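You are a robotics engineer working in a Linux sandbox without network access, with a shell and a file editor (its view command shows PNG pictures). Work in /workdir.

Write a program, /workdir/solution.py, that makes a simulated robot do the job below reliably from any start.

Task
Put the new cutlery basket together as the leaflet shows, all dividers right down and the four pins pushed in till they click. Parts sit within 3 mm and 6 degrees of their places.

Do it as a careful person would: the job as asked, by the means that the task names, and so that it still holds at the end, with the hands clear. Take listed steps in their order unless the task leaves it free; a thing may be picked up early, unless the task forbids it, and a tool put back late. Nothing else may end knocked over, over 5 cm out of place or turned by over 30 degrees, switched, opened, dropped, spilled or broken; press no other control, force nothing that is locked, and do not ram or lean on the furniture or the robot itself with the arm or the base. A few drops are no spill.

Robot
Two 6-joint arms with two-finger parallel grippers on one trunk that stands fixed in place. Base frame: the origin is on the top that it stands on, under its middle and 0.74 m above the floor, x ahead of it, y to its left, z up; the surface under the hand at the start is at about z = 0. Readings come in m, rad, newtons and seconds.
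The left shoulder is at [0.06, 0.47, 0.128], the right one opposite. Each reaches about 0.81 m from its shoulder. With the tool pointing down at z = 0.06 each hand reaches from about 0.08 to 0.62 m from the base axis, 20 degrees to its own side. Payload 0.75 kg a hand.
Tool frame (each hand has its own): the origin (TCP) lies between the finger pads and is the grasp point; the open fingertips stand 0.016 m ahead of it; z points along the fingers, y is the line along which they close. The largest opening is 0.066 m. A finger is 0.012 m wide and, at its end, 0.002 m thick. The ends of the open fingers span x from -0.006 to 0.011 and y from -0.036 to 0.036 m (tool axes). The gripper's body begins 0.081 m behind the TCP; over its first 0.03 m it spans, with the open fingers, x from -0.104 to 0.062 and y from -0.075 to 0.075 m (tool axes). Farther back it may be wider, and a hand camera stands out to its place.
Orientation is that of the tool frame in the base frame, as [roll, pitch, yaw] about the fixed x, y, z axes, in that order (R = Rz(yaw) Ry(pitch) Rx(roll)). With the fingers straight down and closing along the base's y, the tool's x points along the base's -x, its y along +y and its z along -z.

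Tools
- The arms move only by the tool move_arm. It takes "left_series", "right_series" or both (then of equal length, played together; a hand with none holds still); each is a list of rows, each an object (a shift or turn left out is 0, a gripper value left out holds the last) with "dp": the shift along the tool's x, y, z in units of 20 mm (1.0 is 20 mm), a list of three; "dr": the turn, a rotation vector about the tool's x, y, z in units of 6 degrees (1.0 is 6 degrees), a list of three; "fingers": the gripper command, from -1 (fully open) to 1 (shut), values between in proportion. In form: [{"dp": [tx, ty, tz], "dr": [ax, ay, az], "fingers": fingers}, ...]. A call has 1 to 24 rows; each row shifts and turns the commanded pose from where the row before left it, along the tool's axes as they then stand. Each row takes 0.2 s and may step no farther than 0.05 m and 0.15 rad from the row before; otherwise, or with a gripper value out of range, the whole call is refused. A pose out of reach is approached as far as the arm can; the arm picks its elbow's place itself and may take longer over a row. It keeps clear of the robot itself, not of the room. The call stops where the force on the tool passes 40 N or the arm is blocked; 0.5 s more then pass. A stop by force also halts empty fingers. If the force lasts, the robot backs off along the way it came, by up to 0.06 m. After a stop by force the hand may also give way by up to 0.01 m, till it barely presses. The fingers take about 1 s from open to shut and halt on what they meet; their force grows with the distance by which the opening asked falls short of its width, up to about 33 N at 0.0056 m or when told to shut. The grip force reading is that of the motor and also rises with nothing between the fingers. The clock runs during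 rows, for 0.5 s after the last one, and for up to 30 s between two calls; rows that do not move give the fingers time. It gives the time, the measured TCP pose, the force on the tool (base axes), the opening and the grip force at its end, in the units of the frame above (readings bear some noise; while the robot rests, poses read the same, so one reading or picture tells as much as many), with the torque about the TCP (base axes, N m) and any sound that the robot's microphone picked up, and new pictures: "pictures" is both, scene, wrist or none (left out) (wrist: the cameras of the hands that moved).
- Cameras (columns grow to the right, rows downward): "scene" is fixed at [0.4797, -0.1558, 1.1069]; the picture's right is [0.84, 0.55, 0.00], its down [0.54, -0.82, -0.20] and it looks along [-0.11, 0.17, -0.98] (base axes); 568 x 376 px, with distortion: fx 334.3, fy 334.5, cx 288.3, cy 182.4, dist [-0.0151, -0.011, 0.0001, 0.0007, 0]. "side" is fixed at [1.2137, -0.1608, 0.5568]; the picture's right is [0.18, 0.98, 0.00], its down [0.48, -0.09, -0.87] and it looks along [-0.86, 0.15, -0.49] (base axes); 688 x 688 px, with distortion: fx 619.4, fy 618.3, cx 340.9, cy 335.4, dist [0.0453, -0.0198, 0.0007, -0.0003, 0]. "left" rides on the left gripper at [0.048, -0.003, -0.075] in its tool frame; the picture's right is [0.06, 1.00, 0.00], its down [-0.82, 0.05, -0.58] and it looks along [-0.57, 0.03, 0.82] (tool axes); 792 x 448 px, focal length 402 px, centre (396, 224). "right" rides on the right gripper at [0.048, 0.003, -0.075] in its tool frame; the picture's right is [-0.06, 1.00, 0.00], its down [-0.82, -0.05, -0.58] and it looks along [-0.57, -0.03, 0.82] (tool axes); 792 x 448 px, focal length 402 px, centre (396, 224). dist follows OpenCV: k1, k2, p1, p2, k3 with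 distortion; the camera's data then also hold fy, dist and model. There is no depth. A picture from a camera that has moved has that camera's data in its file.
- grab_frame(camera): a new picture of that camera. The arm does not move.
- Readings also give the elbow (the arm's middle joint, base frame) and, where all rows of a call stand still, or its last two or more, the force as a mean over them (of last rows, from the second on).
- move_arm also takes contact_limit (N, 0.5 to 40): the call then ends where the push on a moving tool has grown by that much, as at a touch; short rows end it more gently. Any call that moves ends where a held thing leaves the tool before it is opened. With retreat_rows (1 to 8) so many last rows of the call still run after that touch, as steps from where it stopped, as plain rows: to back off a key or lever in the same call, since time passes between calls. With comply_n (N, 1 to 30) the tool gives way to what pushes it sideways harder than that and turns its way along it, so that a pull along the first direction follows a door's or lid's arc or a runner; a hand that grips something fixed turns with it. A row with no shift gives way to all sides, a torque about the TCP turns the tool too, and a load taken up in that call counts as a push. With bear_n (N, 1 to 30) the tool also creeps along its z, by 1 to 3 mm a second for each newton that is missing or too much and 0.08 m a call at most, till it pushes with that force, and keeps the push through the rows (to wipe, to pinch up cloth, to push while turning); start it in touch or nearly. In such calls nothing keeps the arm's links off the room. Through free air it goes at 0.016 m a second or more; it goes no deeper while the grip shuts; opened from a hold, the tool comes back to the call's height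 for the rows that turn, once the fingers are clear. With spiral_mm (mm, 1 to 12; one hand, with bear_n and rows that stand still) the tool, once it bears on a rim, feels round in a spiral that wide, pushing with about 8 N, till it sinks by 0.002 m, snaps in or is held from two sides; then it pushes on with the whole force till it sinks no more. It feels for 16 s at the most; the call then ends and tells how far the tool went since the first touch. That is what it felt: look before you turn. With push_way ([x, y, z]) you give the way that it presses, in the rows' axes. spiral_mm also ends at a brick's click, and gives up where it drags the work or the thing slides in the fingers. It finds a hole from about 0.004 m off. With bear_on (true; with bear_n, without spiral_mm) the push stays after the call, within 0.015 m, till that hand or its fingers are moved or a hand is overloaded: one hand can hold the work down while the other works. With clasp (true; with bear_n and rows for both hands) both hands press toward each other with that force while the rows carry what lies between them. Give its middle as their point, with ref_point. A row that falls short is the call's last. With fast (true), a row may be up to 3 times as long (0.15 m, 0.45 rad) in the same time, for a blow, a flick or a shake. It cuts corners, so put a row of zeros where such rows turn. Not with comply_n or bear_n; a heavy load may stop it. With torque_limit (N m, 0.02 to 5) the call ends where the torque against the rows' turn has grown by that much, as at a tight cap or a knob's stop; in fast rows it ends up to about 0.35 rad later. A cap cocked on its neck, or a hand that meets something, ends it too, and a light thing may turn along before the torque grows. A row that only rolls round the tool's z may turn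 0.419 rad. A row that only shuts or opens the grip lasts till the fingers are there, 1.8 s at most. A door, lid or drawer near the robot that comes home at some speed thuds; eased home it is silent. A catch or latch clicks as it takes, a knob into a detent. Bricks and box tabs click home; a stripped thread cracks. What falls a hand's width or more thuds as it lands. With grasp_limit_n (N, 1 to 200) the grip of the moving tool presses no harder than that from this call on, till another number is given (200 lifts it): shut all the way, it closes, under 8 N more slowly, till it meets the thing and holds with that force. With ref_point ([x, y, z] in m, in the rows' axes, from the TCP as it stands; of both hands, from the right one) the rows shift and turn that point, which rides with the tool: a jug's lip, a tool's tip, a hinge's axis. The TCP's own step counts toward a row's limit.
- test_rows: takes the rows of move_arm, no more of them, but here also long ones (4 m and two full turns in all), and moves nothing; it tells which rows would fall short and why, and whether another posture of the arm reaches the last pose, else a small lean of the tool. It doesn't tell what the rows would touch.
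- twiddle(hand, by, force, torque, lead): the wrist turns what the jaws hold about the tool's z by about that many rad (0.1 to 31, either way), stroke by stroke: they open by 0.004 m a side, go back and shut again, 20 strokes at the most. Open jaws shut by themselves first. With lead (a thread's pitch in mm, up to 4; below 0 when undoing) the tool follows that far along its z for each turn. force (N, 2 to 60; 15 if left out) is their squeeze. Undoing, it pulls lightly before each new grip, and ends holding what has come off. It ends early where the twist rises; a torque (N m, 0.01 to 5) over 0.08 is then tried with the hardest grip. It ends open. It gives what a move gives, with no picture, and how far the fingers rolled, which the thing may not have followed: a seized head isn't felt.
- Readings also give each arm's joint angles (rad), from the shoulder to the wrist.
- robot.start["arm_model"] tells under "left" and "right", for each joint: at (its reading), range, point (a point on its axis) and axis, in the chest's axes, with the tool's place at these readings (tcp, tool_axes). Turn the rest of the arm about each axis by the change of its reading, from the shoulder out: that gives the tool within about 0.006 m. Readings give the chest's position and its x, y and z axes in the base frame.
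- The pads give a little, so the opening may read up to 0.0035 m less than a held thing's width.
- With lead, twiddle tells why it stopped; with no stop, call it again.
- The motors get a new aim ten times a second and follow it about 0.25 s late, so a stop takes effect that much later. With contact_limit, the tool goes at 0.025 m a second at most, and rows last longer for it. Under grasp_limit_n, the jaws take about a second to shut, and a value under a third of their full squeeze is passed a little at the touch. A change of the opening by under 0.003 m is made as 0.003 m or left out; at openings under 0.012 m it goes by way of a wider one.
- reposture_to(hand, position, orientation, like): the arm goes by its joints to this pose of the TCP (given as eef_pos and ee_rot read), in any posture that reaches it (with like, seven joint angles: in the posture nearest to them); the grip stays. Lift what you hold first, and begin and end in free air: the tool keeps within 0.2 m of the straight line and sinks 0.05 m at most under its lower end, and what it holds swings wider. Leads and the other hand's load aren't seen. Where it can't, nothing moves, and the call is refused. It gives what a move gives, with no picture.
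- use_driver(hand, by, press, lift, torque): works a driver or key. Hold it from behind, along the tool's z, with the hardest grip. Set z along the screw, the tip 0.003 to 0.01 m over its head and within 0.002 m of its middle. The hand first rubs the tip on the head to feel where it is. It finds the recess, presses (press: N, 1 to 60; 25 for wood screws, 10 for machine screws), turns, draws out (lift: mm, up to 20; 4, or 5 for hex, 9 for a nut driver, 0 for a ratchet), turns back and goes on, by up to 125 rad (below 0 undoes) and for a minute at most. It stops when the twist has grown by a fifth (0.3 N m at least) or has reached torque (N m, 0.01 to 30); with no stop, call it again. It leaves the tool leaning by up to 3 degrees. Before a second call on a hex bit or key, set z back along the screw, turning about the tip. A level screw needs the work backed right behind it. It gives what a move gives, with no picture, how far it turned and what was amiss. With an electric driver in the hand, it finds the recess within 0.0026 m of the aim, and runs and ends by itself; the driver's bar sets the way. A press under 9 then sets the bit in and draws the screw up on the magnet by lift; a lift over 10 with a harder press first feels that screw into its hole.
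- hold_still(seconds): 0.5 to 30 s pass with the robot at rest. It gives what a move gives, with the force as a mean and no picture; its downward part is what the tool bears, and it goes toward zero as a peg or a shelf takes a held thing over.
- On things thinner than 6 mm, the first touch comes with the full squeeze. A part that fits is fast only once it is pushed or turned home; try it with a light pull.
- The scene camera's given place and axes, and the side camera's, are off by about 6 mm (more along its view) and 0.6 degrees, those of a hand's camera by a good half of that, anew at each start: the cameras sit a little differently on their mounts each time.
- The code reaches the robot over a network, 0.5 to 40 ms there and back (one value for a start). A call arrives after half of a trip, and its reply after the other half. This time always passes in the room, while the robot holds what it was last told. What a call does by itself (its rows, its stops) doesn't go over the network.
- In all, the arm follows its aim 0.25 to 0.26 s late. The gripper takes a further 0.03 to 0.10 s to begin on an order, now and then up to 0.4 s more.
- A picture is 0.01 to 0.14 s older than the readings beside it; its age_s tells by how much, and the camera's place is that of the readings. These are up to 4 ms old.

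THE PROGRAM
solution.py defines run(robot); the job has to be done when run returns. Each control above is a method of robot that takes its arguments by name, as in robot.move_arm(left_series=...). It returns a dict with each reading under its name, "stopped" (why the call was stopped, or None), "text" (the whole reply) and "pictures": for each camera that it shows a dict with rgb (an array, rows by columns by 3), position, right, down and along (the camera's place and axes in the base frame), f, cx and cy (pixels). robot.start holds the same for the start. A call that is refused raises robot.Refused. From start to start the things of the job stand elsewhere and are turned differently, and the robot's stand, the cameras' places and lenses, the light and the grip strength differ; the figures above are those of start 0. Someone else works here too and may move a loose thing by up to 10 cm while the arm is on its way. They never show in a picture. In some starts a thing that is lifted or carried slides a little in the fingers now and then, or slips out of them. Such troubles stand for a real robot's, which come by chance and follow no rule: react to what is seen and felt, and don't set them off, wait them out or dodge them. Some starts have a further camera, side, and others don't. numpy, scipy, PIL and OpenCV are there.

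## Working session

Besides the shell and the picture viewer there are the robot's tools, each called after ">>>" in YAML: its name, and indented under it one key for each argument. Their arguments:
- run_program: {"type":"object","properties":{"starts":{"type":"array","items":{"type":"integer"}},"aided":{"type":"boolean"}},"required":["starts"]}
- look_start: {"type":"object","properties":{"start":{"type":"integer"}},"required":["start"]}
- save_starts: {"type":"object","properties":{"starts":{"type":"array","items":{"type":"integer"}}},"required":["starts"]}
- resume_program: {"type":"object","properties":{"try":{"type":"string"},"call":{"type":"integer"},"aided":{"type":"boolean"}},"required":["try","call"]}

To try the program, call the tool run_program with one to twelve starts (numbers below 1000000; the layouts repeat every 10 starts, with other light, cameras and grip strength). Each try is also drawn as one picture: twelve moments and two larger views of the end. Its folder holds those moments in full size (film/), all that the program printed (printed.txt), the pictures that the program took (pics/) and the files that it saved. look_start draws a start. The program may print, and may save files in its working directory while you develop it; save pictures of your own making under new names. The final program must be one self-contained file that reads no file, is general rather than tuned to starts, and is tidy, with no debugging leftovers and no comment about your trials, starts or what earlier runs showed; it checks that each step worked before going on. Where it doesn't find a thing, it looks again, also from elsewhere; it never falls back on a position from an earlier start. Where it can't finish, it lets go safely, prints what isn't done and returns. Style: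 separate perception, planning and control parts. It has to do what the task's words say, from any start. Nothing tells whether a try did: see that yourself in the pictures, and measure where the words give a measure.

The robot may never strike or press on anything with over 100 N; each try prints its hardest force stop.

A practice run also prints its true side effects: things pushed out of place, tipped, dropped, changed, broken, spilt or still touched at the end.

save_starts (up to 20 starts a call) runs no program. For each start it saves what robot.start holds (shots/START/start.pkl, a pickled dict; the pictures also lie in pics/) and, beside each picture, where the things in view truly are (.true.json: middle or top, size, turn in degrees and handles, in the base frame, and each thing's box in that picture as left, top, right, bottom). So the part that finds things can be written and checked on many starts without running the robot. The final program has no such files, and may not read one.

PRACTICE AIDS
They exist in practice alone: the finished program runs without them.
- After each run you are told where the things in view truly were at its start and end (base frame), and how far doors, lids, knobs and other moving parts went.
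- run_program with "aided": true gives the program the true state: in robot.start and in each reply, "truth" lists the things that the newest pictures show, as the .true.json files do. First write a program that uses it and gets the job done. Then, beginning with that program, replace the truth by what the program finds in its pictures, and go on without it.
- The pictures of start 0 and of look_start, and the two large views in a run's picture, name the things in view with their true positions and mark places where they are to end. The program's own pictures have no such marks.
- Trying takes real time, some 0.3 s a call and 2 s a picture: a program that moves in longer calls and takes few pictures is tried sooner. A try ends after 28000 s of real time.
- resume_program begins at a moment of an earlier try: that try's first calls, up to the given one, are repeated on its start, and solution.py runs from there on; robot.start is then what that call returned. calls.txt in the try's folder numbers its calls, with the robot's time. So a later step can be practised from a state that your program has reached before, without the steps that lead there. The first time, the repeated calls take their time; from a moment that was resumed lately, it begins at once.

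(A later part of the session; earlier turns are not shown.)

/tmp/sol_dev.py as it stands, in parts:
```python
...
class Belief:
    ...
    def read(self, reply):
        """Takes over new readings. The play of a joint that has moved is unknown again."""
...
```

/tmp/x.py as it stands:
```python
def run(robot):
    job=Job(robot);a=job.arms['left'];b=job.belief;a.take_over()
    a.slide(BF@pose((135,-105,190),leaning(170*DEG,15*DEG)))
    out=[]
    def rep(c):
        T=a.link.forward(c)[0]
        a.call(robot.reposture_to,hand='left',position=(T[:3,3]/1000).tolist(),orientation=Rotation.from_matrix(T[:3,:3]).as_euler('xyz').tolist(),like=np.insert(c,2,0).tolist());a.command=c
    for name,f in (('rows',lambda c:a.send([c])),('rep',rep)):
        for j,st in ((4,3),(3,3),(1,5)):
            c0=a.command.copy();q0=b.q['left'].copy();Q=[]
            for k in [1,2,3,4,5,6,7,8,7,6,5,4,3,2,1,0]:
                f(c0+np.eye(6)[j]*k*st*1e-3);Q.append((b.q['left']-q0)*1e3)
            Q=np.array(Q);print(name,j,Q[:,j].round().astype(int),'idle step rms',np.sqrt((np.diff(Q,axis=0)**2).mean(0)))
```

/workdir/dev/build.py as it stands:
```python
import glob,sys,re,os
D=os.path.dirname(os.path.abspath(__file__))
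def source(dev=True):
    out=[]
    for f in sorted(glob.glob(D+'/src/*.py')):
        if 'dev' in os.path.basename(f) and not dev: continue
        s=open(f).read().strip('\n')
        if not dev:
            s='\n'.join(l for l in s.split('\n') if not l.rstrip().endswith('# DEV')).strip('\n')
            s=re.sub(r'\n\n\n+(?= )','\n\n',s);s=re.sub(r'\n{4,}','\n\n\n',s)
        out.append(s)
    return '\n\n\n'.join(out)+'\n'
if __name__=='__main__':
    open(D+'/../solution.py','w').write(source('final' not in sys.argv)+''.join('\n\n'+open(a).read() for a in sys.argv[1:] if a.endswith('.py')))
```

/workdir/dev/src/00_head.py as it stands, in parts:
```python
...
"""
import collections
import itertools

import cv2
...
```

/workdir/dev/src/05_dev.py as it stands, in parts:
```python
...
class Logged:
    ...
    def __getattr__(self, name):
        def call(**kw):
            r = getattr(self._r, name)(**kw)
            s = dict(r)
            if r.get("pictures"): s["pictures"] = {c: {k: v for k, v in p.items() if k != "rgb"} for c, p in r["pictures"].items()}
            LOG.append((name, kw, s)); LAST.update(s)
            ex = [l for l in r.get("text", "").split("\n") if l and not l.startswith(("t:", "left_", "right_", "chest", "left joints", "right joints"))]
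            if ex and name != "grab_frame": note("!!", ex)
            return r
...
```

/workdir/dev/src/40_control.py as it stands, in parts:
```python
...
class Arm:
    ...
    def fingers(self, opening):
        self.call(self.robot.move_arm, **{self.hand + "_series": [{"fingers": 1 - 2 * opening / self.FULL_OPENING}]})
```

```bash
cd /workdir; cat dev/src/40_control.py dev/src/50_job.py
```

```text
# ======================================================================================
# Control: soft joints with friction, driven through the rows of move_arm
# ======================================================================================

class Arm:
    """Moves one arm to true joint angles, leading each joint by what its sag and friction take."""
    STIFFNESS = np.array([45, 265, 230, 10, 40, 10])
    SAG = np.array([0, 3.0, 2.6, 0, 0, 0]) * 1e-3
    SCATTER = np.array([2.0, 2.5, 2.5, 1.5, 2.0, 1.5]) * 1e-3
    FULL_OPENING = 66

    def __init__(self, robot, belief, hand):
        self.robot, self.belief, self.hand, self.link = robot, belief, hand, belief.links[hand]
        self.centre, self.band = np.zeros(6), np.array([4, 12, 8, 3.5, 4.5, 4.5]) * 1e-3
        self.command = None

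    def call(self, tool, **arguments):
        """Uses one of the robot's tools. After a stop the robot's command is no longer known."""
        reply = tool(**arguments)
        self.belief.read(reply)
        if reply["stopped"] or "out of reach" in reply["text"]:
            self.command = None
            raise Trouble(f"the {self.hand} arm was stopped: {reply['stopped'] or 'out of reach'}")
        return reply["text"]

    def neutral(self, q):
        """The command under which the joints would stand at q if they had no friction."""
        reading = q - self.belief.joint_errors(self.hand, q - self.belief.joint_errors(self.hand, q)[0])[0]
        return reading - self.SAG * self.link.weight_torques(reading) + self.centre

    def lead(self):
        return self.command - self.neutral(self.belief.angles(self.hand))

    def take_over(self):
        """Gives the arm a known command, a little above where it stands."""
        now = self.belief.angles(self.hand)
        command = self.neutral(now - (0, 0.04, 0, 0, 0, 0))
        tool = self.link.forward(command)[0]
        self.call(self.robot.reposture_to, hand=self.hand, position=(tool[:3, 3] / 1000).tolist(),
                  orientation=Rotation.from_matrix(tool[:3, :3]).as_euler("xyz").tolist(),
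                  like=np.insert(now, 2, 0).tolist())
        self.command = command

    def send(self, commands, pause=1):
        """Sends commands for the joints as rows; gives the text of the replies."""
        rows, tool = [], self.link.forward(self.command)[0]
        for before, command in zip([self.command, *commands], commands):
            way = np.linalg.norm(log(inv(tool) @ self.link.forward(command)[0]).reshape(2, 3), axis=1)
            for q in np.linspace(before, command, int((way / (40, 0.13)).max()) + 2)[1:]:
                after = self.link.forward(q)[0]
                step, tool = log(inv(tool) @ after), after
                rows.append({"dp": (step[:3] / 20).tolist(), "dr": (step[3:] / (6 * DEG)).tolist()})
        rows += [{"dp": [0, 0, 0]}] * pause
        self.command = commands[-1]
        return "".join(self.call(self.robot.move_arm, **{self.hand + "_series": rows[k:k + 24]})
                       for k in range(0, len(rows), 24))

    def follow(self, path, free=True):
        """Goes through postures. In free air, it learns the sag and the friction from where it ends."""
        if self.command is None:
            self.take_over()
        q, lead = self.belief.angles(self.hand), np.clip(self.lead(), -1.3 * self.band, 1.3 * self.band)
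        way, commands = np.zeros(6), []
        for goal in path:
            moves = np.abs(goal - q) > 0.0007
            way, q = np.where(moves, np.sign(goal - q), way), np.where(moves, goal, q)
            commands.append(self.neutral(q) + np.where(way, way * self.band, lead))
        before = self.belief.q[self.hand]  # DEV
        text = self.send(commands)
        SERVO.append((self.hand, free, before, self.belief.q[self.hand], self.command, way, self.centre, self.band, q - self.belief.angles(self.hand)))  # DEV
        if free:
            miss = np.clip(self.lead() - way * self.band, -0.008, 0.008) * np.abs(way)
            self.centre = self.centre + 0.35 * miss
            self.band = np.clip(self.band + 0.15 * way * miss, 0.001, 0.02)
        return text

    def slide(self, tool, free=True):
        """Goes to a pose of the tool along a straight line."""
        start = self.belief.pose(self.hand)
        motion = log(inv(start) @ tool)
        shares = np.linspace(0, 1, int(np.linalg.norm(motion[:3]) / 8 + np.linalg.norm(motion[3:]) / 0.05) + 2)[1:]
        path = [self.link.inverse(start @ pose(*(share * motion).reshape(2, 3))) for share in shares]
        if any(q is None for q in path):
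            raise Trouble(f"the {self.hand} arm does not reach far enough")
        return self.follow(path, free)

    def error(self, tool, focus, slack):
        """How far a frame that rides with the tool is from where a pose of the tool would put it, in slacks."""
        return log(inv(self.belief.pose(self.hand) @ focus) @ tool @ focus) / slack

    def settle(self, tool, focus, slack, tries=8):
        """Works off the error in small steps, each with those joints that promise the least that is left."""
        for _ in range(tries):
            error, q = self.error(tool, focus, slack), self.belief.angles(self.hand)
            if np.linalg.norm(error) < 0.8:
                break
            frame = self.belief.pose(self.hand) @ focus
            slopes = np.kron(np.eye(2), frame[:3, :3].T) @ self.link.jacobian(q, frame[:3, 3]) / slack[:, None]
            options = []
            for joints in itertools.product((0, 1), repeat=6):
                used = slopes * joints
                step = np.linalg.solve(used.T @ used + np.eye(6) / 0.08 ** 2, used.T @ error)
                options.append((np.sum((error - used @ step) ** 2) + 0.5 * np.sum((used * self.SCATTER) ** 2), step))
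            step = min(options, key=lambda option: option[0])[1]
            if np.abs(step).max() < 0.001:
                break
            self.follow([q + step])
        note("   settle", _, self.error(tool, focus, slack))  # DEV

    def push(self, tool, force):
        """Aims at a pose of the tool and, beyond it, at a downward force (N) on the fingertips."""
        q = self.link.inverse(tool)
        torques = -force * self.link.jacobian(q, carry(tool, FINGERTIP * Z))[2] / 1000
        lead = torques / self.STIFFNESS + np.tanh(torques / self.STIFFNESS / 0.004) * self.band
        return self.send(list(np.linspace(self.command, self.neutral(q) + lead, 4)[1:]), pause=2)

    def fingers(self, opening):
        self.call(self.robot.move_arm, **{self.hand + "_series": [{"fingers": 1 - 2 * opening / self.FULL_OPENING}]})
# ======================================================================================
# The job
# ======================================================================================

class Job:
    """Finds the kit, then picks, seats and checks its parts in the leaflet's order."""
    HOVER, RANGE = 6, 480
    GRIP_SLACK = spread((1.5, 1.0, 2.0), (1.5, 2.5, 1.0))

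    def __init__(self, robot):
        self.robot, self.belief = robot, Belief(robot.start)
        self.tracker, self.planner = Tracker(self.belief), Planner(self.belief)
        self.arms = {hand: Arm(robot, self.belief, hand) for hand in HANDS}
        self.basket, self.scene_shift = None, np.eye(4)

    # Moving

    def move(self, hand, goal):
        """Takes an arm to a posture, round the other arm."""
        if self.arms[hand].command is None:
            self.arms[hand].take_over()
        path = self.planner.room(hand, other_arm=self.planner.body(OTHER[hand])).route(self.belief.angles(hand), goal)
        if path is None:
            raise Trouble(f"no clear way for the {hand} arm")
        note("  move", hand, len(path), where(self.belief.links[hand].forward(goal)[0]))  # DEV
        self.arms[hand].follow(path)

    def go(self, hand, *tools):
        """Takes the tool to the first pose, with the other arm out of the way of all."""
        room, postures = self.planner.room(hand), [self.belief.links[hand].inverse(tool) for tool in tools]
        if any(q is None for q in postures):
            raise Trouble(f"the {hand} arm does not reach far enough")
        sweep = self.planner.body(hand, room.steps([self.belief.angles(hand), *postures])[1:])
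        if sphere_gaps(sweep, self.planner.body(OTHER[hand])).min() < Room.ARM_MARGIN + 10:
            self.move(OTHER[hand], self.planner.rest(OTHER[hand]))
        self.move(hand, postures[0])

    def watch(self, hands, points, onward=(), **wishes):
        """Aims the camera of one of the hands at some points; gives that hand, or None."""
        options = []
        for hand in hands:
            other = self.planner.body(OTHER[hand], [self.belief.angles(OTHER[hand]), *onward])
            options += [(cost, hand, q) for cost, q in self.planner.viewpoints(hand, points, other, **wishes)[:3]]
        for cost, hand, q in sorted(options, key=lambda option: option[0]):
            note("  watch", hand, round(cost, 1))  # DEV
            try:
                if np.abs(q - self.belief.angles(hand)).max() > 0.01:
                    self.move(hand, q)
                return hand
            except Trouble:
                continue
        return None

    # Looking

    def view(self, camera):
        return View(self.robot.grab_frame(camera=camera)["pictures"][camera], camera if camera in HANDS else None)

    def scene_view(self):
        view = self.view("scene")
        view.frame = self.scene_shift @ view.frame
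        view.mask_arms(self.belief)
        return view

    def see(self, part, hands, wider=None, axes=None):
        """Updates the filter from new pictures and tells whether they show a part, if need be in a wider range."""
        views = [self.view(hand) for hand in hands if hand]
        found = self.tracker.track(views, self.basket)
        if wider is not None and max(found[part], default=0) <= Tracker.SEEN:
            found[part] = [self.tracker.refit(view, part, wider, axes) or 0 for view in views]
        part.is_checked = max(found[part], default=0) > Tracker.SEEN
        seen(self, views, part, found)  # DEV
        return part.is_checked

    def key_points(self, part, frame=None):
        return carry(self.belief.pose(part) if frame is None else frame,
                     block(*[(-half, half) for half in part.shape.half]))

    def survey(self):
        """Finds the basket and the leaflet, and ties both hand cameras to the basket."""
        view = View(self.robot.start["pictures"]["scene"])
        view.mask_arms(self.belief)
        self.planner.set_leaflet(find_leaflet([view], find_basket([view])))
        for hand in HANDS:
            self.move(hand, self.planner.rest(hand))
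        view = self.scene_view()
        rough = find_basket([view])
        if rough is None:
            raise Trouble("the basket was not found")
        leaflet = find_leaflet([view], rough)
        self.planner.set_leaflet(leaflet)
        self.basket = self.planner.basket = self.belief.add_part(BASKET, rough, spread((15, 15, 0.5), (0.1, 0.1, 3)))
        for hand in HANDS:
            for distance, elevation in ((310, 70), (240, 60), (310, 45), (240, 75)):
                floor = carry(self.belief.pose(self.basket), rectangle(100, 70, [FLOOR_TOP + 2], 2))
                if self.watch([hand], floor, distance=distance, elevation=elevation) \
                        and self.tracker.lock_on(self.view(hand), self.basket):
                    break
            else:
                raise Trouble(f"the {hand} camera does not make out the basket")
            if hand == HANDS[0]:
                self.move(hand, self.planner.rest(hand))
        self.scene_shift = pose(self.belief.pose(self.basket)[:3, 3] - rough[:3, 3])
        self.planner.set_leaflet(None if leaflet is None else self.scene_shift @ leaflet)
        view.frame = self.scene_shift @ view.frame
        self.find(view, rough[:3, 3])

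    def parts(self, shape):
        return [part for part in self.belief.parts if part.shape is shape]

    def missing(self):
        return [step.shape for step in STEPS if len(self.parts(step.shape)) < len(step.seats)]

    def add_found(self, view):
        """Adds the missing parts that a view shows. Those from the distant scene camera remain to be checked."""
        for shape in self.missing():
            for frame in find_standing(shape, view, self.belief.pose(self.basket)[:3, 3], self.RANGE, 6):
                if shape in self.missing() and self.planner.is_vacant(shape, frame):
                    part = self.belief.add_part(shape, frame, spread((8, 8, 6 if shape is POST else 0.5), (0.3, 0.3, 2)))
                    part.is_checked = bool(view.hand) and (self.tracker.fit(view, part) or 0) > Tracker.SURE
                    note(" add", shape.name, where(self.belief.pose(part)), part.is_checked)  # DEV
                    if view.hand and not part.is_checked:
                        self.belief.remove_part(part)

    def find(self, scene, near):
        """Looks for the missing parts: where the scene camera suggests them, then ever farther from a point."""
        self.add_found(scene)
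        line = np.arange(-self.RANGE, self.RANGE + 1, 40)
        unseen = carry(self.belief.pose(self.basket), block(line, line[np.abs(line) < 280], [40]))
        unseen = unseen[self.planner.in_open(unseen)]
        doubts = collections.Counter()
        for _ in range(25):
            part = next((part for part in self.belief.parts if not part.is_checked), None)
            if part is not None:
                points = self.key_points(part)
            elif self.missing() and len(unseen):
                unseen = unseen[np.argsort(np.linalg.norm(unseen - near, axis=1))]
                close = np.linalg.norm(unseen - unseen[0], axis=1) < 70
                points, unseen = unseen[close], unseen[~close]
            else:
                break
            hand = self.watch(HANDS, points, distance=200 if doubts[part] else 280, elevation=45 if doubts[part] else 65)
            if hand:
                view = self.view(hand)
                found = self.tracker.track([view], self.basket)
                seen(self, [view], part or self.basket, found)  # DEV
                self.add_found(view)
                local = carry(inv(view.frame), unseen)
                unseen = unseen[~view.shows(local) | (local[:, 2] > 350)]
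            if part is not None and not part.is_checked:
                doubts[part] += 1
                if doubts[part] == 2:
                    self.belief.remove_part(part)

    # Handling

    def pick(self, part, hand, hold):
        """Grips a part and lifts it free."""
        handling, arm, lift = HANDLING[part.shape.name], self.arms[hand], self.planner.lift(part)

        def grip(back=0):
            return self.belief.pose(part) @ hold @ pose(-back * Z)

        self.go(hand, grip(APPROACH), grip(), raised(grip(), lift))
        arm.fingers(Arm.FULL_OPENING)
        if not self.see(part, [hand], spread((10, 10, 1), (1, 1, 5))):
            self.belief.remove_part(part)
            raise Trouble(f"a {part.shape.name} is not where it was")
        arm.fingers(handling.opening)
        arm.slide(grip())
        arm.settle(grip(), np.eye(4), self.GRIP_SLACK)
        self.see(part, [hand])
        arm.settle(grip(), np.eye(4), self.GRIP_SLACK)
        arm.fingers(0)
        note("  gripped", round(self.belief.gap[hand], 1), log(inv(hold) @ self.belief.relative(hand, part)[0]) / spread(1, 1))  # DEV
        if not self.has_hold(hand, part):
            arm.fingers(handling.opening)
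            arm.slide(self.belief.pose(hand) @ pose(-APPROACH * Z))
            raise Trouble(f"the fingers missed a {part.shape.name}")
        self.belief.attach(part, hand)
        self.belief.loosen(part, spread((0.7, 2, 0.7), (2, 1, 2)), hand)
        self.belief.constrain(hand, part, hold, spread((1e3, 0.3, 1e3), (0.3, 1e3, 0.3)))
        arm.slide(raised(self.belief.pose(hand), lift), free=False)

    def has_hold(self, hand, part):
        return -3.8 < self.belief.gap[hand] - HANDLING[part.shape.name].width < 2.5 and self.belief.gap[hand] > 1

    def height(self, part, seat):
        """How far a part's middle stands above a seat."""
        return self.belief.relative(part, self.basket)[0][2, 3] - seat[2, 3]

    def seat(self, hand, part, seat):
        """Brings the part in a hand to a seat, lowers it in and lets go."""
        handling, arm = HANDLING[part.shape.name], self.arms[hand]
        seat = seat @ self.planner.seat_turn(hand, part, seat, self.belief.relative(hand, part)[0])[1]

        def tool(height):
            return raised(self.belief.pose(self.basket) @ seat, height) @ self.belief.relative(hand, part)[0]

        def look(slip):
            self.belief.loosen(part, slip, hand)
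            if not self.has_hold(hand, part):
                raise Trouble(f"a {part.shape.name} has slipped out of the fingers")
            self.see(part, (observer, hand), spread((8, 0.5, 8), (1, 10, 1)), hand)
            note("   off", log(inv(seat) @ self.belief.relative(part, self.basket)[0]) / spread(1, 1), np.sqrt(np.diag(self.belief.doubt(part, self.basket))) / spread(1, 1), "hold", log(inv(first) @ self.belief.relative(hand, part)[0]) / spread(1, 1))  # DEV

        first = self.belief.relative(hand, part)[0]  # DEV
        self.go(hand, tool(handling.entry + 25), tool(handling.short))
        mouth = raised(self.belief.pose(self.basket) @ seat, handling.entry + self.HOVER)
        own_way = self.belief.pose((hand, "eye"))[:3, 2]
        observer = self.watch([OTHER[hand]], self.key_points(part, mouth), [arm.link.inverse(tool(handling.short))],
                              across=own_way if part.shape.is_round else mouth[:3, 0], elevation=40,
                              distance=200 if part.shape.is_round else 280)
        look(spread((2, 0.3, 2), (1, 3, 0.5)))
        for attempt in range(5):
            for number in range(5):
                at_mouth = arm.link.inverse(tool(handling.entry - 1))
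                lever = min(np.abs(arm.link.jacobian(at_mouth, point)[2, 1]) for point in self.key_points(part, mouth))
                hover = arm.link.forward(at_mouth - (0, (self.HOVER + 1) / lever, 0, 0, 0, 0))[0]
                focus = self.belief.relative(part, hand)[0] @ handling.foot
                error = np.linalg.norm(arm.error(hover, focus, handling.slack))
                if number and error < 1.2:
                    break
                if error > 4:
                    arm.slide(hover)
                arm.settle(hover, focus, handling.slack)
                if number and error < 2.5:
                    break
                look(spread((0.3, 0.1, 0.3), (0.1, 0.3, 0.1)))
            arm.follow([self.belief.angles(hand) + (0, (self.height(part, seat) - handling.entry + 7) / lever, 0, 0, 0, 0)], free=False)
            note("   entered", round(self.height(part, seat) - handling.entry, 1))  # DEV
            self.belief.loosen(self.basket, spread((0.5, 0.5, 0.1), (0.05, 0.05, 0.1)))
            look(spread((1, 0.3, 1), (1, 2, 0.5)))
            highest = (self.key_points(part) - self.key_points(part, self.belief.pose(self.basket) @ seat))[:, 2].max()
            if highest < handling.entry - 2:
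                break
            arm.slide(raised(self.belief.pose(hand), self.HOVER + 8), free=False)
            look(spread((1, 0.3, 1), (1, 2, 0.5)))
        else:
            raise Trouble(f"a {part.shape.name} does not go in")
        while self.height(part, seat) > handling.short + 0.5:
            before = self.height(part, seat)
            step = min(12, before - handling.short + 3)
            arm.slide(tool(before - step), free=False)
            note("   lowered", round(self.height(part, seat), 1), LAST[hand + "_force"])  # DEV
            if before - self.height(part, seat) < 0.3 * step:
                break
        self.belief.attach(part, self.basket)
        arm.fingers(handling.width + 14)
        self.belief.loosen(part, spread((1, 1, 2 + handling.short), 1))
        self.belief.loosen(self.basket, spread((1, 1, 0.1), (0.05, 0.05, 0.3)))
        arm.slide(self.belief.pose(hand) @ pose(-APPROACH * Z))
        arm.fingers(Arm.FULL_OPENING)
        self.see(part, (observer, hand), spread((5, 5, 10), 5))
        note("  seated", log(inv(seat) @ self.belief.relative(part, self.basket)[0]) / spread(1, 1))  # DEV

    def press(self, part, seat):
        """Pushes a part home with the shut fingertips."""
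        hand, hold = self.planner.pressing(part)
        arm = self.arms[hand]

        def tool(height):
            return raised(self.belief.pose(part) @ hold, height - self.height(part, seat))

        start = self.height(part, seat)
        self.go(hand, tool(start + APPROACH), tool(0))
        self.see(part, [hand])
        arm.fingers(0)
        start = self.height(part, seat)
        arm.slide(tool(start + 4))
        arm.settle(tool(start + 4), pose(FINGERTIP * Z), spread(2, 4))
        for force in (2, 10, 18, 26):
            text = arm.push(tool(0), force)
            note("   push", force, (self.belief.pose(hand) - tool(0))[:3, 3], LAST[hand + "_force"], "click" in text)  # DEV
            if "click" in text:
                break
        arm.slide(tool(start + APPROACH), free=False)
        arm.fingers(Arm.FULL_OPENING)
        self.belief.loosen(part, spread((0.5, 0.5, 2 + start), 0.5))
        self.belief.loosen(self.basket, spread((1, 1, 0.1), (0.05, 0.05, 0.3)))
        self.see(part, [hand], spread((3, 3, 10), 3))
        note("  pressed", hand, round(start, 1), round(self.height(part, seat), 1))  # DEV

    def occupant(self, handling, seat):
        """The part that stands in a seat, right down or not, or None."""
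        for part in self.parts(handling.shape):
            off = self.belief.relative(part, self.basket)[0][:3, 3] - seat[:3, 3]
            if part.parent is self.basket and np.hypot(*off[:2]) < 6:
                return part
        return None

    def build(self, handling):
        """Fills all seats of one kind."""
        for _ in range(len(handling.seats) + 4):
            checkpoint(self, handling)  # DEV
            seats = [seat for seat in handling.seats if not self.occupant(handling, seat)]
            if not seats:
                break
            _, part, hand, hold, seat = self.planner.next_transfer(self.parts(handling.shape), seats)
            note(part.shape.name, hand, where(self.belief.pose(part)), "->", seat[:2, 3], "tilt", round(np.arccos(-hold[2, 2]) / DEG))  # DEV
            self.pick(part, hand, hold)
            self.seat(hand, part, seat)
        for seat in handling.seats:
            part = self.occupant(handling, seat)
            if self.height(part, seat) > 1.5:
                self.press(part, seat)

    def work(self):
        if self.basket is None:
            self.survey()
        for handling in STEPS:
            self.build(handling)
        for hand in HANDS:
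            self.move(hand, self.planner.rest(hand))


def run(robot):
    return dev_run(robot)  # DEV
    Job(robot).work()
```

View /workdir/start0/pics/000_side.png

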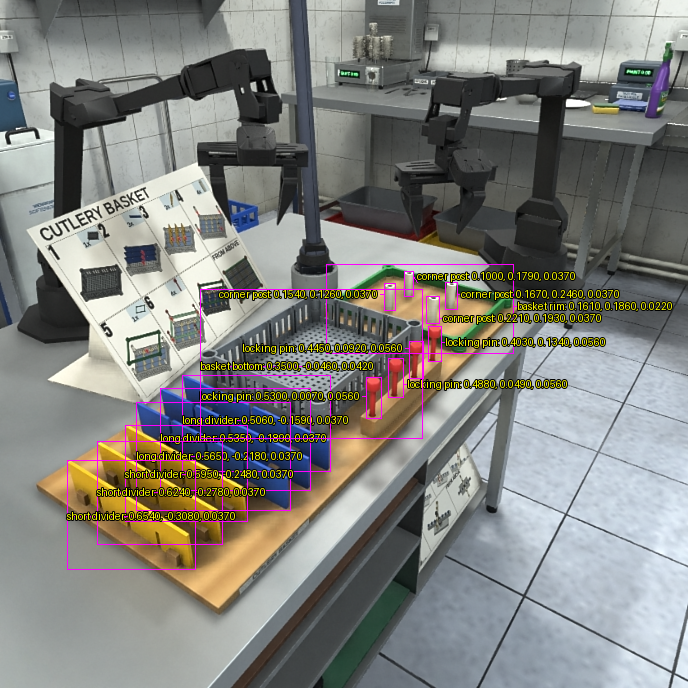

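```bash
cd /workdir; cat dev/lib.py dev/replay.py dev/t3.py; sed -n '/CHECKPOINT 263/,$p' runs/008_start2/notes.txt | cut -c1-220 | head -120
```

```text
import sys,pickle,time,os;os.environ.setdefault("LOUD","1");sys.path.insert(0,'/workdir/dev')
import build
open('/tmp/sol_dev.py','w').write(build.source());sys.path.insert(0,'/tmp')
from sol_dev import *
import sol_dev
np.set_printoptions(precision=2,suppress=True,linewidth=180)
BF=pose((350,-46,12),135*DEG*Z)   # true basket frame
def Bp(x,y,z,yaw=0): return BF@pose((x,y,z-12),yaw*DEG*Z)
def toB(T): l=log(inv(BF)@T);return np.r_[l[:3]+[0,0,12],l[3:]/DEG]
def show(ims,cols=1,k=1,f='/tmp/m.png'):
    ims=[cv2.resize(np.clip(i,0,255).astype(np.uint8),None,fx=k,fy=k,interpolation=cv2.INTER_AREA if k<1 else cv2.INTER_CUBIC) for i in ims]
    H=max(i.shape[0] for i in ims);W=max(i.shape[1] for i in ims)
    out=np.zeros((H*((len(ims)+cols-1)//cols),W*cols,3),np.uint8)
    for n,i in enumerate(ims): out[n//cols*H:n//cols*H+i.shape[0],n%cols*W:n%cols*W+i.shape[1]]=i if i.ndim==3 else i[...,None]
    cv2.imwrite(f,out[...,::-1])
def overlay(tr,view,k=1,parts=None,gain=1.0):
    im=np.clip(view.rgb*gain,0,255).astype(np.uint8).copy()
    e=cv2.morphologyEx(view.free,cv2.MORPH_GRADIENT,np.ones((2,2),np.uint8))>0;im[e]=(90,90,255)
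    if k!=1: im=cv2.resize(im,None,fx=k,fy=k,interpolation=cv2.INTER_CUBIC)
    sc=tr.scene(view)
    for p in parts or tr.belief.parts:
        T=tr.belief.relative(p,(view.hand,'eye'))[0]
        pts,px,n,_=outline(view,p,T,sc)
        if not len(px): continue
        a=edge_clues(view,p,T,sc,np.zeros((6,6))).agreement(np.zeros(6),1.2).max(1)
        if p.shape is BASKET:
            h=open_holes(view,T,sc);c=hole_clues(view,T,sc)
            if len(c.slopes): px=np.vstack([px,view.pixels(carry(T,h))]);a=np.r_[a,c.agreement(np.zeros(6),1.2).max(1).reshape(2,-1).min(0)]
        for u,w in zip(px,a): cv2.circle(im,tuple((((u+.5)*k-.5)*8).astype(int)),8,(0,255,255) if w>.4 else (255,0,255),-1,cv2.LINE_AA,3)
    return im
def known(b,s=3):
    sg=[s,s,.3,.005,.005,.02]
    for x in (-190,-232,-274): b.add_part(LONG,Bp(x,-30,37,90),sg)
    for x in (-316,-358,-400): b.add_part(SHORT,Bp(x,-30,37,90),sg)
    for x,y in ((260,-78),(260,17),(336,-77),(336,18)): b.add_part(POST,Bp(x,y,37),sg)
    b.add_part(RIM,Bp(298,-30,22,90),sg)
    for x in (-90,-30,30,90): b.add_part(PIN,Bp(x,-165,56),[s,s,.5,.02,.02,.01])
def section(v,o,a,b,ra,rb,k=8,step=5,gain=1.):
    # picture of plane o + s*a + t*b (B coords), with grid
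    S,T=np.meshgrid(np.arange(ra[0],ra[1],1/k),np.arange(rb[1],rb[0],-1/k))
    P=np.array(o,float)-[0,0,12]+S[...,None]*np.array(a)+T[...,None]*np.array(b)
    im=(v.sample(v.rgb,v.pixels(carry(inv(v.frame)@BF,P)))*gain).clip(0,255).astype(np.uint8).copy()
    for s in np.arange(np.ceil(ra[0]/step)*step,ra[1],step):
        u=int(round((s-ra[0])*k));im[::5,min(u,im.shape[1]-1)]=(255,0,255)
        if s%(2*step)==0: cv2.putText(im,'%g'%s,(u+2,10),0,.4,(255,255,255),1)
    for t in np.arange(np.ceil(rb[0]/step)*step,rb[1],step):
        w=min(int(round((rb[1]-t)*k)),im.shape[0]-1);im[w,::5]=(255,0,255)
        if t%(2*step)==0: cv2.putText(im,'%g'%t,(0,w-2),0,.4,(255,255,255),1)
    return im
def bestviews(V,pt,nrm,n=2):
    c=Bp(*pt)[:3,3];w=BF[:3,:3]@np.array(nrm,float);R=[]
    for i,v in enumerate(V):
        d=v.frame[:3,3]-c
        if v.shows(carry(inv(v.frame),c+block((-6,6),(-6,6),(-6,6)))).all(): R.append((-(unit(d)@w)/np.linalg.norm(d),i))
    return [i for s,i in sorted(R)[:n]]
"""usage: from replay import *; job=replay('006_start3', upto=..., frm=checkpoint)"""
import os;os.environ['REPLAY']='1'
from lib import *
import glob
S=sol_dev
class End(BaseException): pass
class Replay:
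    class Refused(Exception): pass
    def __init__(s,run,first=0,upto=10**9):
        s.d=pickle.load(open(f'/workdir/runs/{run}/log.pkl','rb'));s.start=s.d['start'];s.n=first;s.upto=upto
        files=sorted(f for f in glob.glob(f'/workdir/runs/{run}/pics/*.png') if not os.path.basename(f).startswith('000_'))
        idx=[(i,c) for i,(n,k,r) in enumerate(s.d['log']) for c in sorted(r.get('pictures') or {})]
        s.files=dict(zip(idx,files[len(files)-len(idx):]))
    def reply(s,i):
        n,k,r=s.d['log'][i];r=dict(r)
        if r.get('pictures'): r['pictures']={c:dict(p,rgb=cv2.imread(s.files[i,c])[...,::-1].copy()) for c,p in r['pictures'].items()}
        return r
    def __getattr__(s,name):
        def call(**kw):
            if s.n>=min(s.upto,len(s.d['log'])): raise End()
            n,k,r=s.d['log'][s.n]
            if n!=name or k.keys()!=kw.keys(): print('replay diverged at',s.n,n,name);raise End()
            s.n+=1;return s.reply(s.n-1)
        return call
def load(run,check):
    R=Replay(run);first,data=R.d['check'][check];R.n=first;rob=Logged(R);S.LOG[:]=R.d['log'][:first]
    return loads(data,rob),R
def replay(run,upto=10**9,frm=None):
    if frm is None: R=Replay(run);S.LOG[:]=[];job=Job(Logged(R))
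    else: job,R=load(run,frm)
    R.upto=upto
    try: job.work()
    except End: pass
    except Exception: traceback.print_exc(limit=-3)
    return job
from lib import *
import json
os.environ['LOUD']=''
def world(n):
    s=pickle.load(open(f'/workdir/shots/{n}/start.pkl','rb'));b=Belief(s);V=[View(s['pictures']['scene'])]
    V[0].mask_arms(b);T=find_basket(V);F=find_leaflet(V,T)
    F=pose(BF[:3,3]-T[:3,3])@F
    P=Planner(b);P.basket=b.add_part(BASKET,BF,[.1]*3+[.001]*3);known(b);P.fixtures.append((Part(LEAFLET),F))
    return s,b,P,F
if __name__=='__main__':
  for n in map(int,sys.argv[1:]):
    s,b,P,F=world(n);print('start',n,where(F@inv(LEAFLET_LEAN)))
    for H in STEPS:
        seats=list(H.seats);t=time.time()
        while seats:
            loose=[p for p in b.parts if p.shape is H.shape and p.parent is None]
            R=P.transfers(loose,seats)
            if any(r is None for r in R): print('  none for',[s_[:2,3] for s_,r in zip(seats,R) if r is None])
            R=[r for r in R if r]
            if not R: break
            c,p,h,hold,seat=max(R,key=lambda r:r[0])
            e,turn=P.seat_turn(h,p,seat,hold);q0=b.links[h].inverse(b.pose(p)@hold);q1=b.links[h].inverse(BF@seat@turn@hold)
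            print('  %s %s %s -> %s cost %.1f tilt %.0f'%(H.shape.name[:5],h[0],where(b.pose(p)),seat[:2,3],c,np.degrees(np.arccos(-hold[2,2]))),hold[:2,3],q0,q1)
            b.reset(p,P.basket,seat@turn,[.1]*3+[.001]*3);seats=[x for x in seats if x is not seat]
        print('  t %.1f'%(time.time()-t))
263 CHECKPOINT 263 450s
263 CHECKPOINT 263 450s
263 post right (258,15,38|-135) -> [-135.  105.] tilt 20
263   move right 14 (245,28,109|-11)
266    see r po [0.9] ri7 po9 po9 po5
270    settle 2 [ 0.2  0.1 -0.2  0.2 -0.   0.5]
271    see r po [0.87] ri6 po9
274    settle 3 [ 0.   0.1  0.5  0.3 -0.2  0.2]
275   gripped 16.8 [-0.1 -0.8 -0.9 -0.3  0.5  0.3]
276   move right 26 (-137,105,142|-23)
278   watch left 2.4
278   move left 37 (49,-73,280|55)
282    see lr po [0.86, 0.88] ba69 lo98 lo8 sh88 sh9
282    off [ 1.6 -1.8 47.6  2.1 -0.3 -0.3] [0.1 0.2 0.2 0.3 0.2 0.6] hold [-1.  -0.3  1.5 -0.3  1.7  0. ]
287    settle 4 [ 0.3 -0.2  0.  -0.3  0.  -0. ]
289    see lr po [0.66, 0.93] ba67 lo98 sh88
289    off [ 0.   1.  26.4  1.5  0.2  0.3] [0.1 0.1 0.1 0.3 0.1 0.6] hold [-1.  -0.3  1.5 -0.3  1.6  0. ]
297    settle 7 [-1.1  2.   0.  -0.2 -0.   0. ]
298    entered -6.5
300    see lr po [0.92] ba68 lo97 sh89
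300    off [ 0.3 -0.8 13.5 -0.6  0.   0.1] [0.1 0.5 0.5 1.1 0.2 0.8] hold [-0.9 -0.3  1.4 -0.2  1.1  0. ]
301    lowered 10.5 [-3.4, -2.7, 20.4]
306    see lr po [0.72, 0.95] ba67 lo97 lo7 lo7 sh87 sh8 pi9
306   seated [ 0.1 -0.4 10.1  0.1 -0.   0.3]
306 CHECKPOINT 306 513s
306 post right (258,-80,38|-134) -> [-135. -105.] tilt 40
306   move left 29 (358,-372,358|-21)
308   move right 24 (239,-49,98|-26)
312    see r po [0.91] ri8 po8
314 !! ['the right upper arm leant on something, up to 17 N']
315 !! ['the right upper arm leant on something, up to 18 N']
316 !! ['the right upper arm leant on something, up to 20 N']
317 !! ['the right upper arm leant on something, up to 23 N']
318 !! ['the right upper arm leant on something, up to 26 N']
319 !! ['the right upper arm leant on something, up to 28 N']
320 !! ['the right upper arm leant on something, up to 31 N', 'hardest press of base, trunk or arm so far: 31 N']
321 !! ['the right upper arm leant on something, up to 32 N', 'hardest press of base, trunk or arm so far: 32 N']
322 !! ['the right upper arm leant on something, up to 32 N', 'hardest press of base, trunk or arm so far: 32 N']
322    settle 7 [-1.2  0.6 -0.3 -0.2  0.2  0. ]
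323    see r po [0.57] ri8 po8
324 !! ['the right upper arm leant on something, up to 33 N', 'hardest press of base, trunk or arm so far: 33 N']
324    settle 1 [ 0.  -0.3 -0.5  0.2  0.4  0. ]
325 !! ['the right upper arm leant on something, up to 33 N', 'hardest press of base, trunk or arm so far: 33 N']
325   gripped 16.4 [ 0.1  0.2  1.1 -0.3 -0.9  0.1]
326 !! ['the right upper arm leant on something, up to 33 N', 'hardest press of base, trunk or arm so far: 33 N']
326   move right 23 (-138,-107,140|-44)
327 !! ['hardest press of base, trunk or arm so far: 33 N']
327   watch left 2.0
327   move left 24 (88,-230,280|59)
328 !! ['hardest press of base, trunk or arm so far: 33 N']
329 !! ['hardest press of base, trunk or arm so far: 33 N']
331    see lr po [0.98, 0.57] ba6 lo8 lo8 lo9 sh9 sh8 pi98 pi98 po7
331    off [-0.8 -0.8 35.2 -1.6 -0.3 -0.3] [0.2 0.2 0.2 0.6 0.2 0.7] hold [ 0.4 -0.3 -0.3 -0.6 -0.6  0.2]
332 !! ['hardest press of base, trunk or arm so far: 33 N']
333 !! ['hardest press of base, trunk or arm so far: 33 N']
334 !! ['hardest press of base, trunk or arm so far: 33 N']
335 !! ['hardest press of base, trunk or arm so far: 33 N']
336 !! ['hardest press of base, trunk or arm so far: 33 N']
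337 !! ['hardest press of base, trunk or arm so far: 33 N']
337    settle 5 [ 0.2 -0.1  0.4 -0.   0.1  0. ]
339    see lr po [0.97, 0.6] ba5 lo8 lo8 lo9 sh9 sh9 pi98 pi88 po7
339    off [-0.4  0.3 24.7  0.4 -0.1 -0.1] [0.1 0.2 0.2 0.5 0.2 0.7] hold [ 0.5 -0.3 -0.3 -0.7 -0.8  0.2]
340 !! ['hardest press of base, trunk or arm so far: 33 N']
340    entered -9.9
342    see lr po [0.64] ba6 lo8 lo8 lo9 sh9 sh9 pi99 pi89 po6
342    off [ 0.4  0.7 10.7 -0.2 -0.3 -0.1] [0.3 0.7 0.3 1.1 0.4 1. ] hold [ 0.5 -0.4 -0.1 -0.9 -0.5  0.2]
343 !! ['hardest press of base, trunk or arm so far: 33 N']
343    lowered 10.6 [-0.8, -0.4, 15.6]
344 !! ["right hand out of reach, approached as far as the arm can: row 1 (row 1: the arm can't take that pose from this posture; short by 0.0 m and 0.07 rad)", 'hardest press of base, trunk or arm so far: 33 N']
344 Traceback (most recent call last):
  File "solution.py", line 137, in dev_run
    job.work()
    ~~~~~~~~^^
  File "solution.py", line 1768, in work
    self.build(handling)
    ~~~~~~~~~~^^^^^^^^^^
  File "solution.py", line 1758, in build
    self.seat(hand, part, seat)
    ~~~~~~~~~^^^^^^^^^^^^^^^^^^
  File "solution.py", line 1705, in seat
    arm.fingers(handling.width + 14)
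    ~~~~~~~~~~~^^^^^^^^^^^^^^^^^^^^^
  File "solution.py", line 1454, in fingers
    self.call(self.robot.move_arm, **{self.hand + "_series": [{"fingers": 1 - 2 * opening / self.FULL_OPENING}]})
    ~~~~~~~~~^^^^^^^^^^^^^^^^^^^^^^^^^^^^^^^^^^^^^^^^^^^^^^^^^^^^^^^^^^^^^^^^^^^^^^^^^^^^^^^^^^^^^^^^^^^^^^^^^^^^
  File "solution.py", line 1359, in call
    raise Trouble(f"the {self.hand} arm was stopped: {reply['stopped'] or 'out of reach'}")
<run_path>.Trouble: the right arm was stopped: out of reach
```

```bash
cd /workdir; python3 - <<'E'
import re
p='dev/src/40_control.py';s=open(p).read()
s=s.replace('''    def fingers(self, opening):
        self.call(self.robot.move_arm, **{self.hand + "_series": [{"fingers": 1 - 2 * opening / self.FULL_OPENING}]})''','''    def fingers(self, opening):
        """Opens or shuts the fingers. They do so even where the robot gives up its command for the arm."""
        with contextlib.suppress(Trouble):
            self.call(self.robot.move_arm, **{self.hand + "_series": [{"fingers": 1 - 2 * opening / self.FULL_OPENING}]})''')
open(p,'w').write(s)
p='dev/src/00_head.py';s=open(p).read()
s=s.replace("import collections\n","import collections\nimport contextlib\n");open(p,'w').write(s)
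p='dev/src/05_dev.py';s=open(p).read()
s=s.replace('"left joints", "right joints"))','"left joints", "right joints", "hardest press"))');open(p,'w').write(s)
E
cd dev; python3 t3.py 9 3 2 2>&1 | grep -v "divid\|long\|short" | cut -c1-200
echo 'RESUME=("008_start2",306)' > /tmp/x.py; python3 build.py /tmp/x.py
```

```text
start 9 (1,215,0|-2)
  none for [array([  0. , -51.5])]
  none for [array([  0. , -51.5])]
  none for [array([  0. , -51.5])]
  t 1.6
  t 0.6
  post r (260,17,37|0) -> [-135.  105.] cost 2.3 tilt 30 [0. 0.] [ 1.44  0.62  1.31 -0.1   0.69  0.19] [ 0.74 -0.05  2.15 -0.21  0.54  0.37]
  post r (336,18,37|0) -> [-135. -105.] cost 3.7 tilt 40 [0. 0.] [ 1.5   0.71  1.22  0.1   0.51 -0.14] [ 0.7   0.52  1.39  0.1   0.54 -0.15]
  post l (336,-77,37|0) -> [135. 105.] cost 0.9 tilt 0 [0. 0.] [ 1.13 -0.17  2.38 -0.    0.94  0.08] [ 1.33  0.57  1.14 -0.    1.43  0.02]
  post l (260,-78,37|0) -> [ 135. -105.] cost 0.9 tilt 0 [0. 0.] [ 1.04  0.04  2.13 -0.    0.97 -0.  ] [ 0.91  0.32  1.55 -0.    1.27  0.13]
  t 7.2
  rim l (298,-30,22|90) -> [0. 0.] cost 1.8 tilt 10 [  0. 105.] [ 1.03  0.28  1.89  0.21  0.94 -1.45] [ 0.89  0.7   0.88 -0.02  1.4   0.1 ]
  t 0.2
  none for [array([-135.,  105.]), array([-135., -105.])]
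  pin l (90,-165,56|0) -> [135. 105.] cost 1.2 tilt 0 [0. 0.] [ 0.77  0.47  1.35 -0.    1.32  0.77] [ 1.33  0.56  1.08 -0.    1.5  -0.24]
  none for [array([-135.,  105.]), array([-135., -105.])]
  pin l (30,-165,56|0) -> [ 135. -105.] cost 1.3 tilt 0 [0. 0.] [ 0.78  0.71  0.93 -0.    1.5  -0.79] [ 0.91  0.3   1.5  -0.    1.34 -0.66]
  none for [array([-135.,  105.]), array([-135., -105.])]
  t 2.9
start 3 (-110,158,0|4)
  t 1.9
  t 0.5
  post r (260,17,37|0) -> [-135.  105.] cost 2.3 tilt 30 [0. 0.] [ 1.38  0.63  1.31  0.15  0.7  -0.28] [ 0.51  0.44  1.45  0.36  1.64 -2.42]
  post l (336,18,37|0) -> [-135. -105.] cost 3.9 tilt 50 [0. 0.] [ 1.22  0.47  1.76  0.33  1.73 -2.8 ] [ 0.88  0.82  0.94 -0.15  0.52  0.2 ]
  post l (336,-77,37|0) -> [135. 105.] cost 0.9 tilt 0 [0. 0.] [ 1.13 -0.17  2.38 -0.    0.94  0.08] [ 1.33  0.57  1.14 -0.    1.43  0.02]
  post l (260,-78,37|0) -> [ 135. -105.] cost 0.9 tilt 0 [0. 0.] [ 1.04  0.04  2.13 -0.    0.97 -0.  ] [ 0.91  0.32  1.55 -0.    1.27  0.13]
  t 7.2
  rim l (298,-30,22|90) -> [0. 0.] cost 1.8 tilt 10 [  0. 105.] [ 1.03  0.28  1.89  0.21  0.94 -1.45] [ 0.89  0.7   0.88 -0.02  1.4   0.1 ]
  t 0.2
  pin r (-30,-165,56|0) -> [-135.  105.] cost 3.6 tilt 40 [0. 0.] [ 0.9   0.76  0.99 -0.12  0.69  0.18] [ 0.94  0.45  1.43 -0.53  1.72  2.29]
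  pin r (30,-165,56|0) -> [-135. -105.] cost 3.5 tilt 40 [0. 0.] [ 1.01  0.81  0.9  -0.21  0.75  0.33] [ 0.77  0.5   1.34 -0.27  0.63  0.41]
  pin l (90,-165,56|0) -> [135. 105.] cost 1.2 tilt 0 [0. 0.] [ 0.77  0.47  1.35 -0.    1.32  1.04] [ 1.33  0.56  1.08 -0.    1.5  -0.24]
  pin l (-90,-165,56|0) -> [ 135. -105.] cost 2.5 tilt 30 [0. 0.] [ 0.78  0.82  0.81  0.01  0.98 -0.01] [ 1.02  0.05  1.94 -0.37  0.71  0.72]
  t 4.0
start 2 (-45,165,0|3)
  t 1.7
  t 0.6
  post r (260,17,37|0) -> [-135.  105.] cost 2.3 tilt 30 [0. 0.] [ 1.38  0.63  1.31  0.15  0.7  -0.28] [ 0.51  0.44  1.45  0.36  1.64 -2.42]
  post l (336,18,37|0) -> [-135. -105.] cost 3.9 tilt 50 [0. 0.] [ 1.22  0.47  1.76  0.33  1.73 -2.8 ] [ 0.88  0.82  0.94 -0.15  0.52  0.2 ]
  post l (336,-77,37|0) -> [135. 105.] cost 0.9 tilt 0 [0. 0.] [ 1.13 -0.17  2.38 -0.    0.94  0.08] [ 1.33  0.57  1.14 -0.    1.43  0.02]
  post l (260,-78,37|0) -> [ 135. -105.] cost 0.9 tilt 0 [0. 0.] [ 1.04  0.05  2.13 -0.    0.97 -0.  ] [ 0.91  0.32  1.54 -0.    1.27  0.13]
  t 6.9
  rim l (298,-30,22|90) -> [0. 0.] cost 1.8 tilt 10 [  0. 105.] [ 1.03  0.28  1.89  0.21  0.94 -1.45] [ 0.89  0.7   0.87 -0.02  1.4   0.1 ]
  t 0.2
  pin r (-30,-165,56|0) -> [-135.  105.] cost 3.6 tilt 40 [0. 0.] [ 0.9   0.76  0.99 -0.12  0.69  0.18] [ 0.94  0.45  1.43 -0.53  1.72  2.29]
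  pin r (30,-165,56|0) -> [-135. -105.] cost 3.5 tilt 40 [0. 0.] [ 1.01  0.81  0.9  -0.21  0.75  0.33] [ 0.77  0.5   1.34 -0.27  0.63  0.41]
  pin l (90,-165,56|0) -> [135. 105.] cost 1.2 tilt 0 [0. 0.] [ 0.77  0.47  1.35 -0.    1.32  1.04] [ 1.33  0.56  1.08 -0.    1.5  -0.24]
  pin l (-90,-165,56|0) -> [ 135. -105.] cost 2.5 tilt 30 [0. 0.] [ 0.78  0.83  0.81  0.01  0.98 -0.01] [ 1.02  0.05  1.94 -0.37  0.71  0.72]
  t 3.9
```

>>> resume_program:
  try: "008_start2"
  call: 306

```text
start 2: the program ran to its end; ended at 723 s after 259 calls; force stops 1, the hardest at 40 N; side effects: basket tub tipped; basket pin1 is still touched; picture: runs/011_start2/film.png
truly, at the start (base frame, m): long divider middle [0.506, -0.159, 0.037], turned -135.0 degrees; long divider middle [0.535, -0.189, 0.037], turned -135.0 degrees; long divider middle [0.565, -0.219, 0.037], turned -135.0 degrees; short divider middle [0.595, -0.248, 0.037], turned -135.0 degrees; short divider middle [0.624, -0.278, 0.037], turned -135.0 degrees; short divider middle [0.654, -0.308, 0.037], turned -135.0 degrees; basket rim middle [0.161, 0.186, 0.022], turned -135.0 degrees; corner post middle [0.221, 0.193, 0.037], turned 135.0 degrees; corner post middle [0.154, 0.126, 0.037], turned 135.0 degrees; corner post middle [0.167, 0.246, 0.037], turned 135.0 degrees; corner post middle [0.1, 0.179, 0.037], turned 135.0 degrees; locking pin middle [0.53, 0.007, 0.056], turned 135.0 degrees; locking pin middle [0.488, 0.049, 0.056], turned 135.0 degrees; locking pin middle [0.445, 0.092, 0.056], turned 135.0 degrees; locking pin middle [0.403, 0.134, 0.056], turned 135.0 degrees; cutlery basket leaflet middle [0.197, -0.266, 0.133], turned 139.0 degrees
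truly, at the end (base frame, m): long divider middle [0.405, -0.012, 0.079], turned -19.0 degrees; long divider middle [0.392, -0.048, 0.115], turned -19.0 degrees; long divider middle [0.38, -0.083, 0.15], turned -19.0 degrees; short divider middle [0.455, -0.07, 0.115], turned -109.0 degrees; short divider middle [0.393, -0.048, 0.115], turned -109.0 degrees; short divider middle [0.33, -0.025, 0.115], turned -109.0 degrees; basket rim middle [0.418, 0.01, 0.174], turned -23.0 degrees; corner post middle [0.303, 0.101, 0.074], turned 165.0 degrees; corner post middle [0.506, -0.135, 0.22], turned 116.0 degrees; corner post middle [0.252, -0.044, 0.218], turned 150.0 degrees; corner post middle [0.558, 0.009, 0.075], turned -17.0 degrees; locking pin middle [0.531, 0.011, 0.056], turned 116.0 degrees; locking pin middle [0.519, -0.105, 0.249], turned -133.0 degrees; locking pin middle [0.447, 0.092, 0.056], turned 133.0 degrees; locking pin middle [0.403, 0.134, 0.056], turned 135.0 degrees; basket bottom middle [0.393, -0.048, 0.115], turned 161.0 degrees
^^^^^^^^^^^^^^^^^^^^^^^^^^
  File "solution.py", line 1396, in <genexpr>
    return "".join(self.call(self.robot.move_arm, **{self.hand + "_series": rows[k:k + 24]})
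                   ~~~~~~~~~^^^^^^^^^^^^^^^^^^^^^^^^^^^^^^^^^^^^^^^^^^^^^^^^^^^^^^^^^^^^^^^^
  File "solution.py", line 1364, in call
    raise Trouble(f"the {self.hand} arm was stopped: {reply['stopped'] or 'out of reach'}")
<run_path>.Trouble: the right arm was stopped: stopped in row 2 (right hand): the force on the tool passed its limit at 40 N (the readings are from after the stop); the commanded pose is now the measured one
 
259 calls 64 pictures 954 s
```

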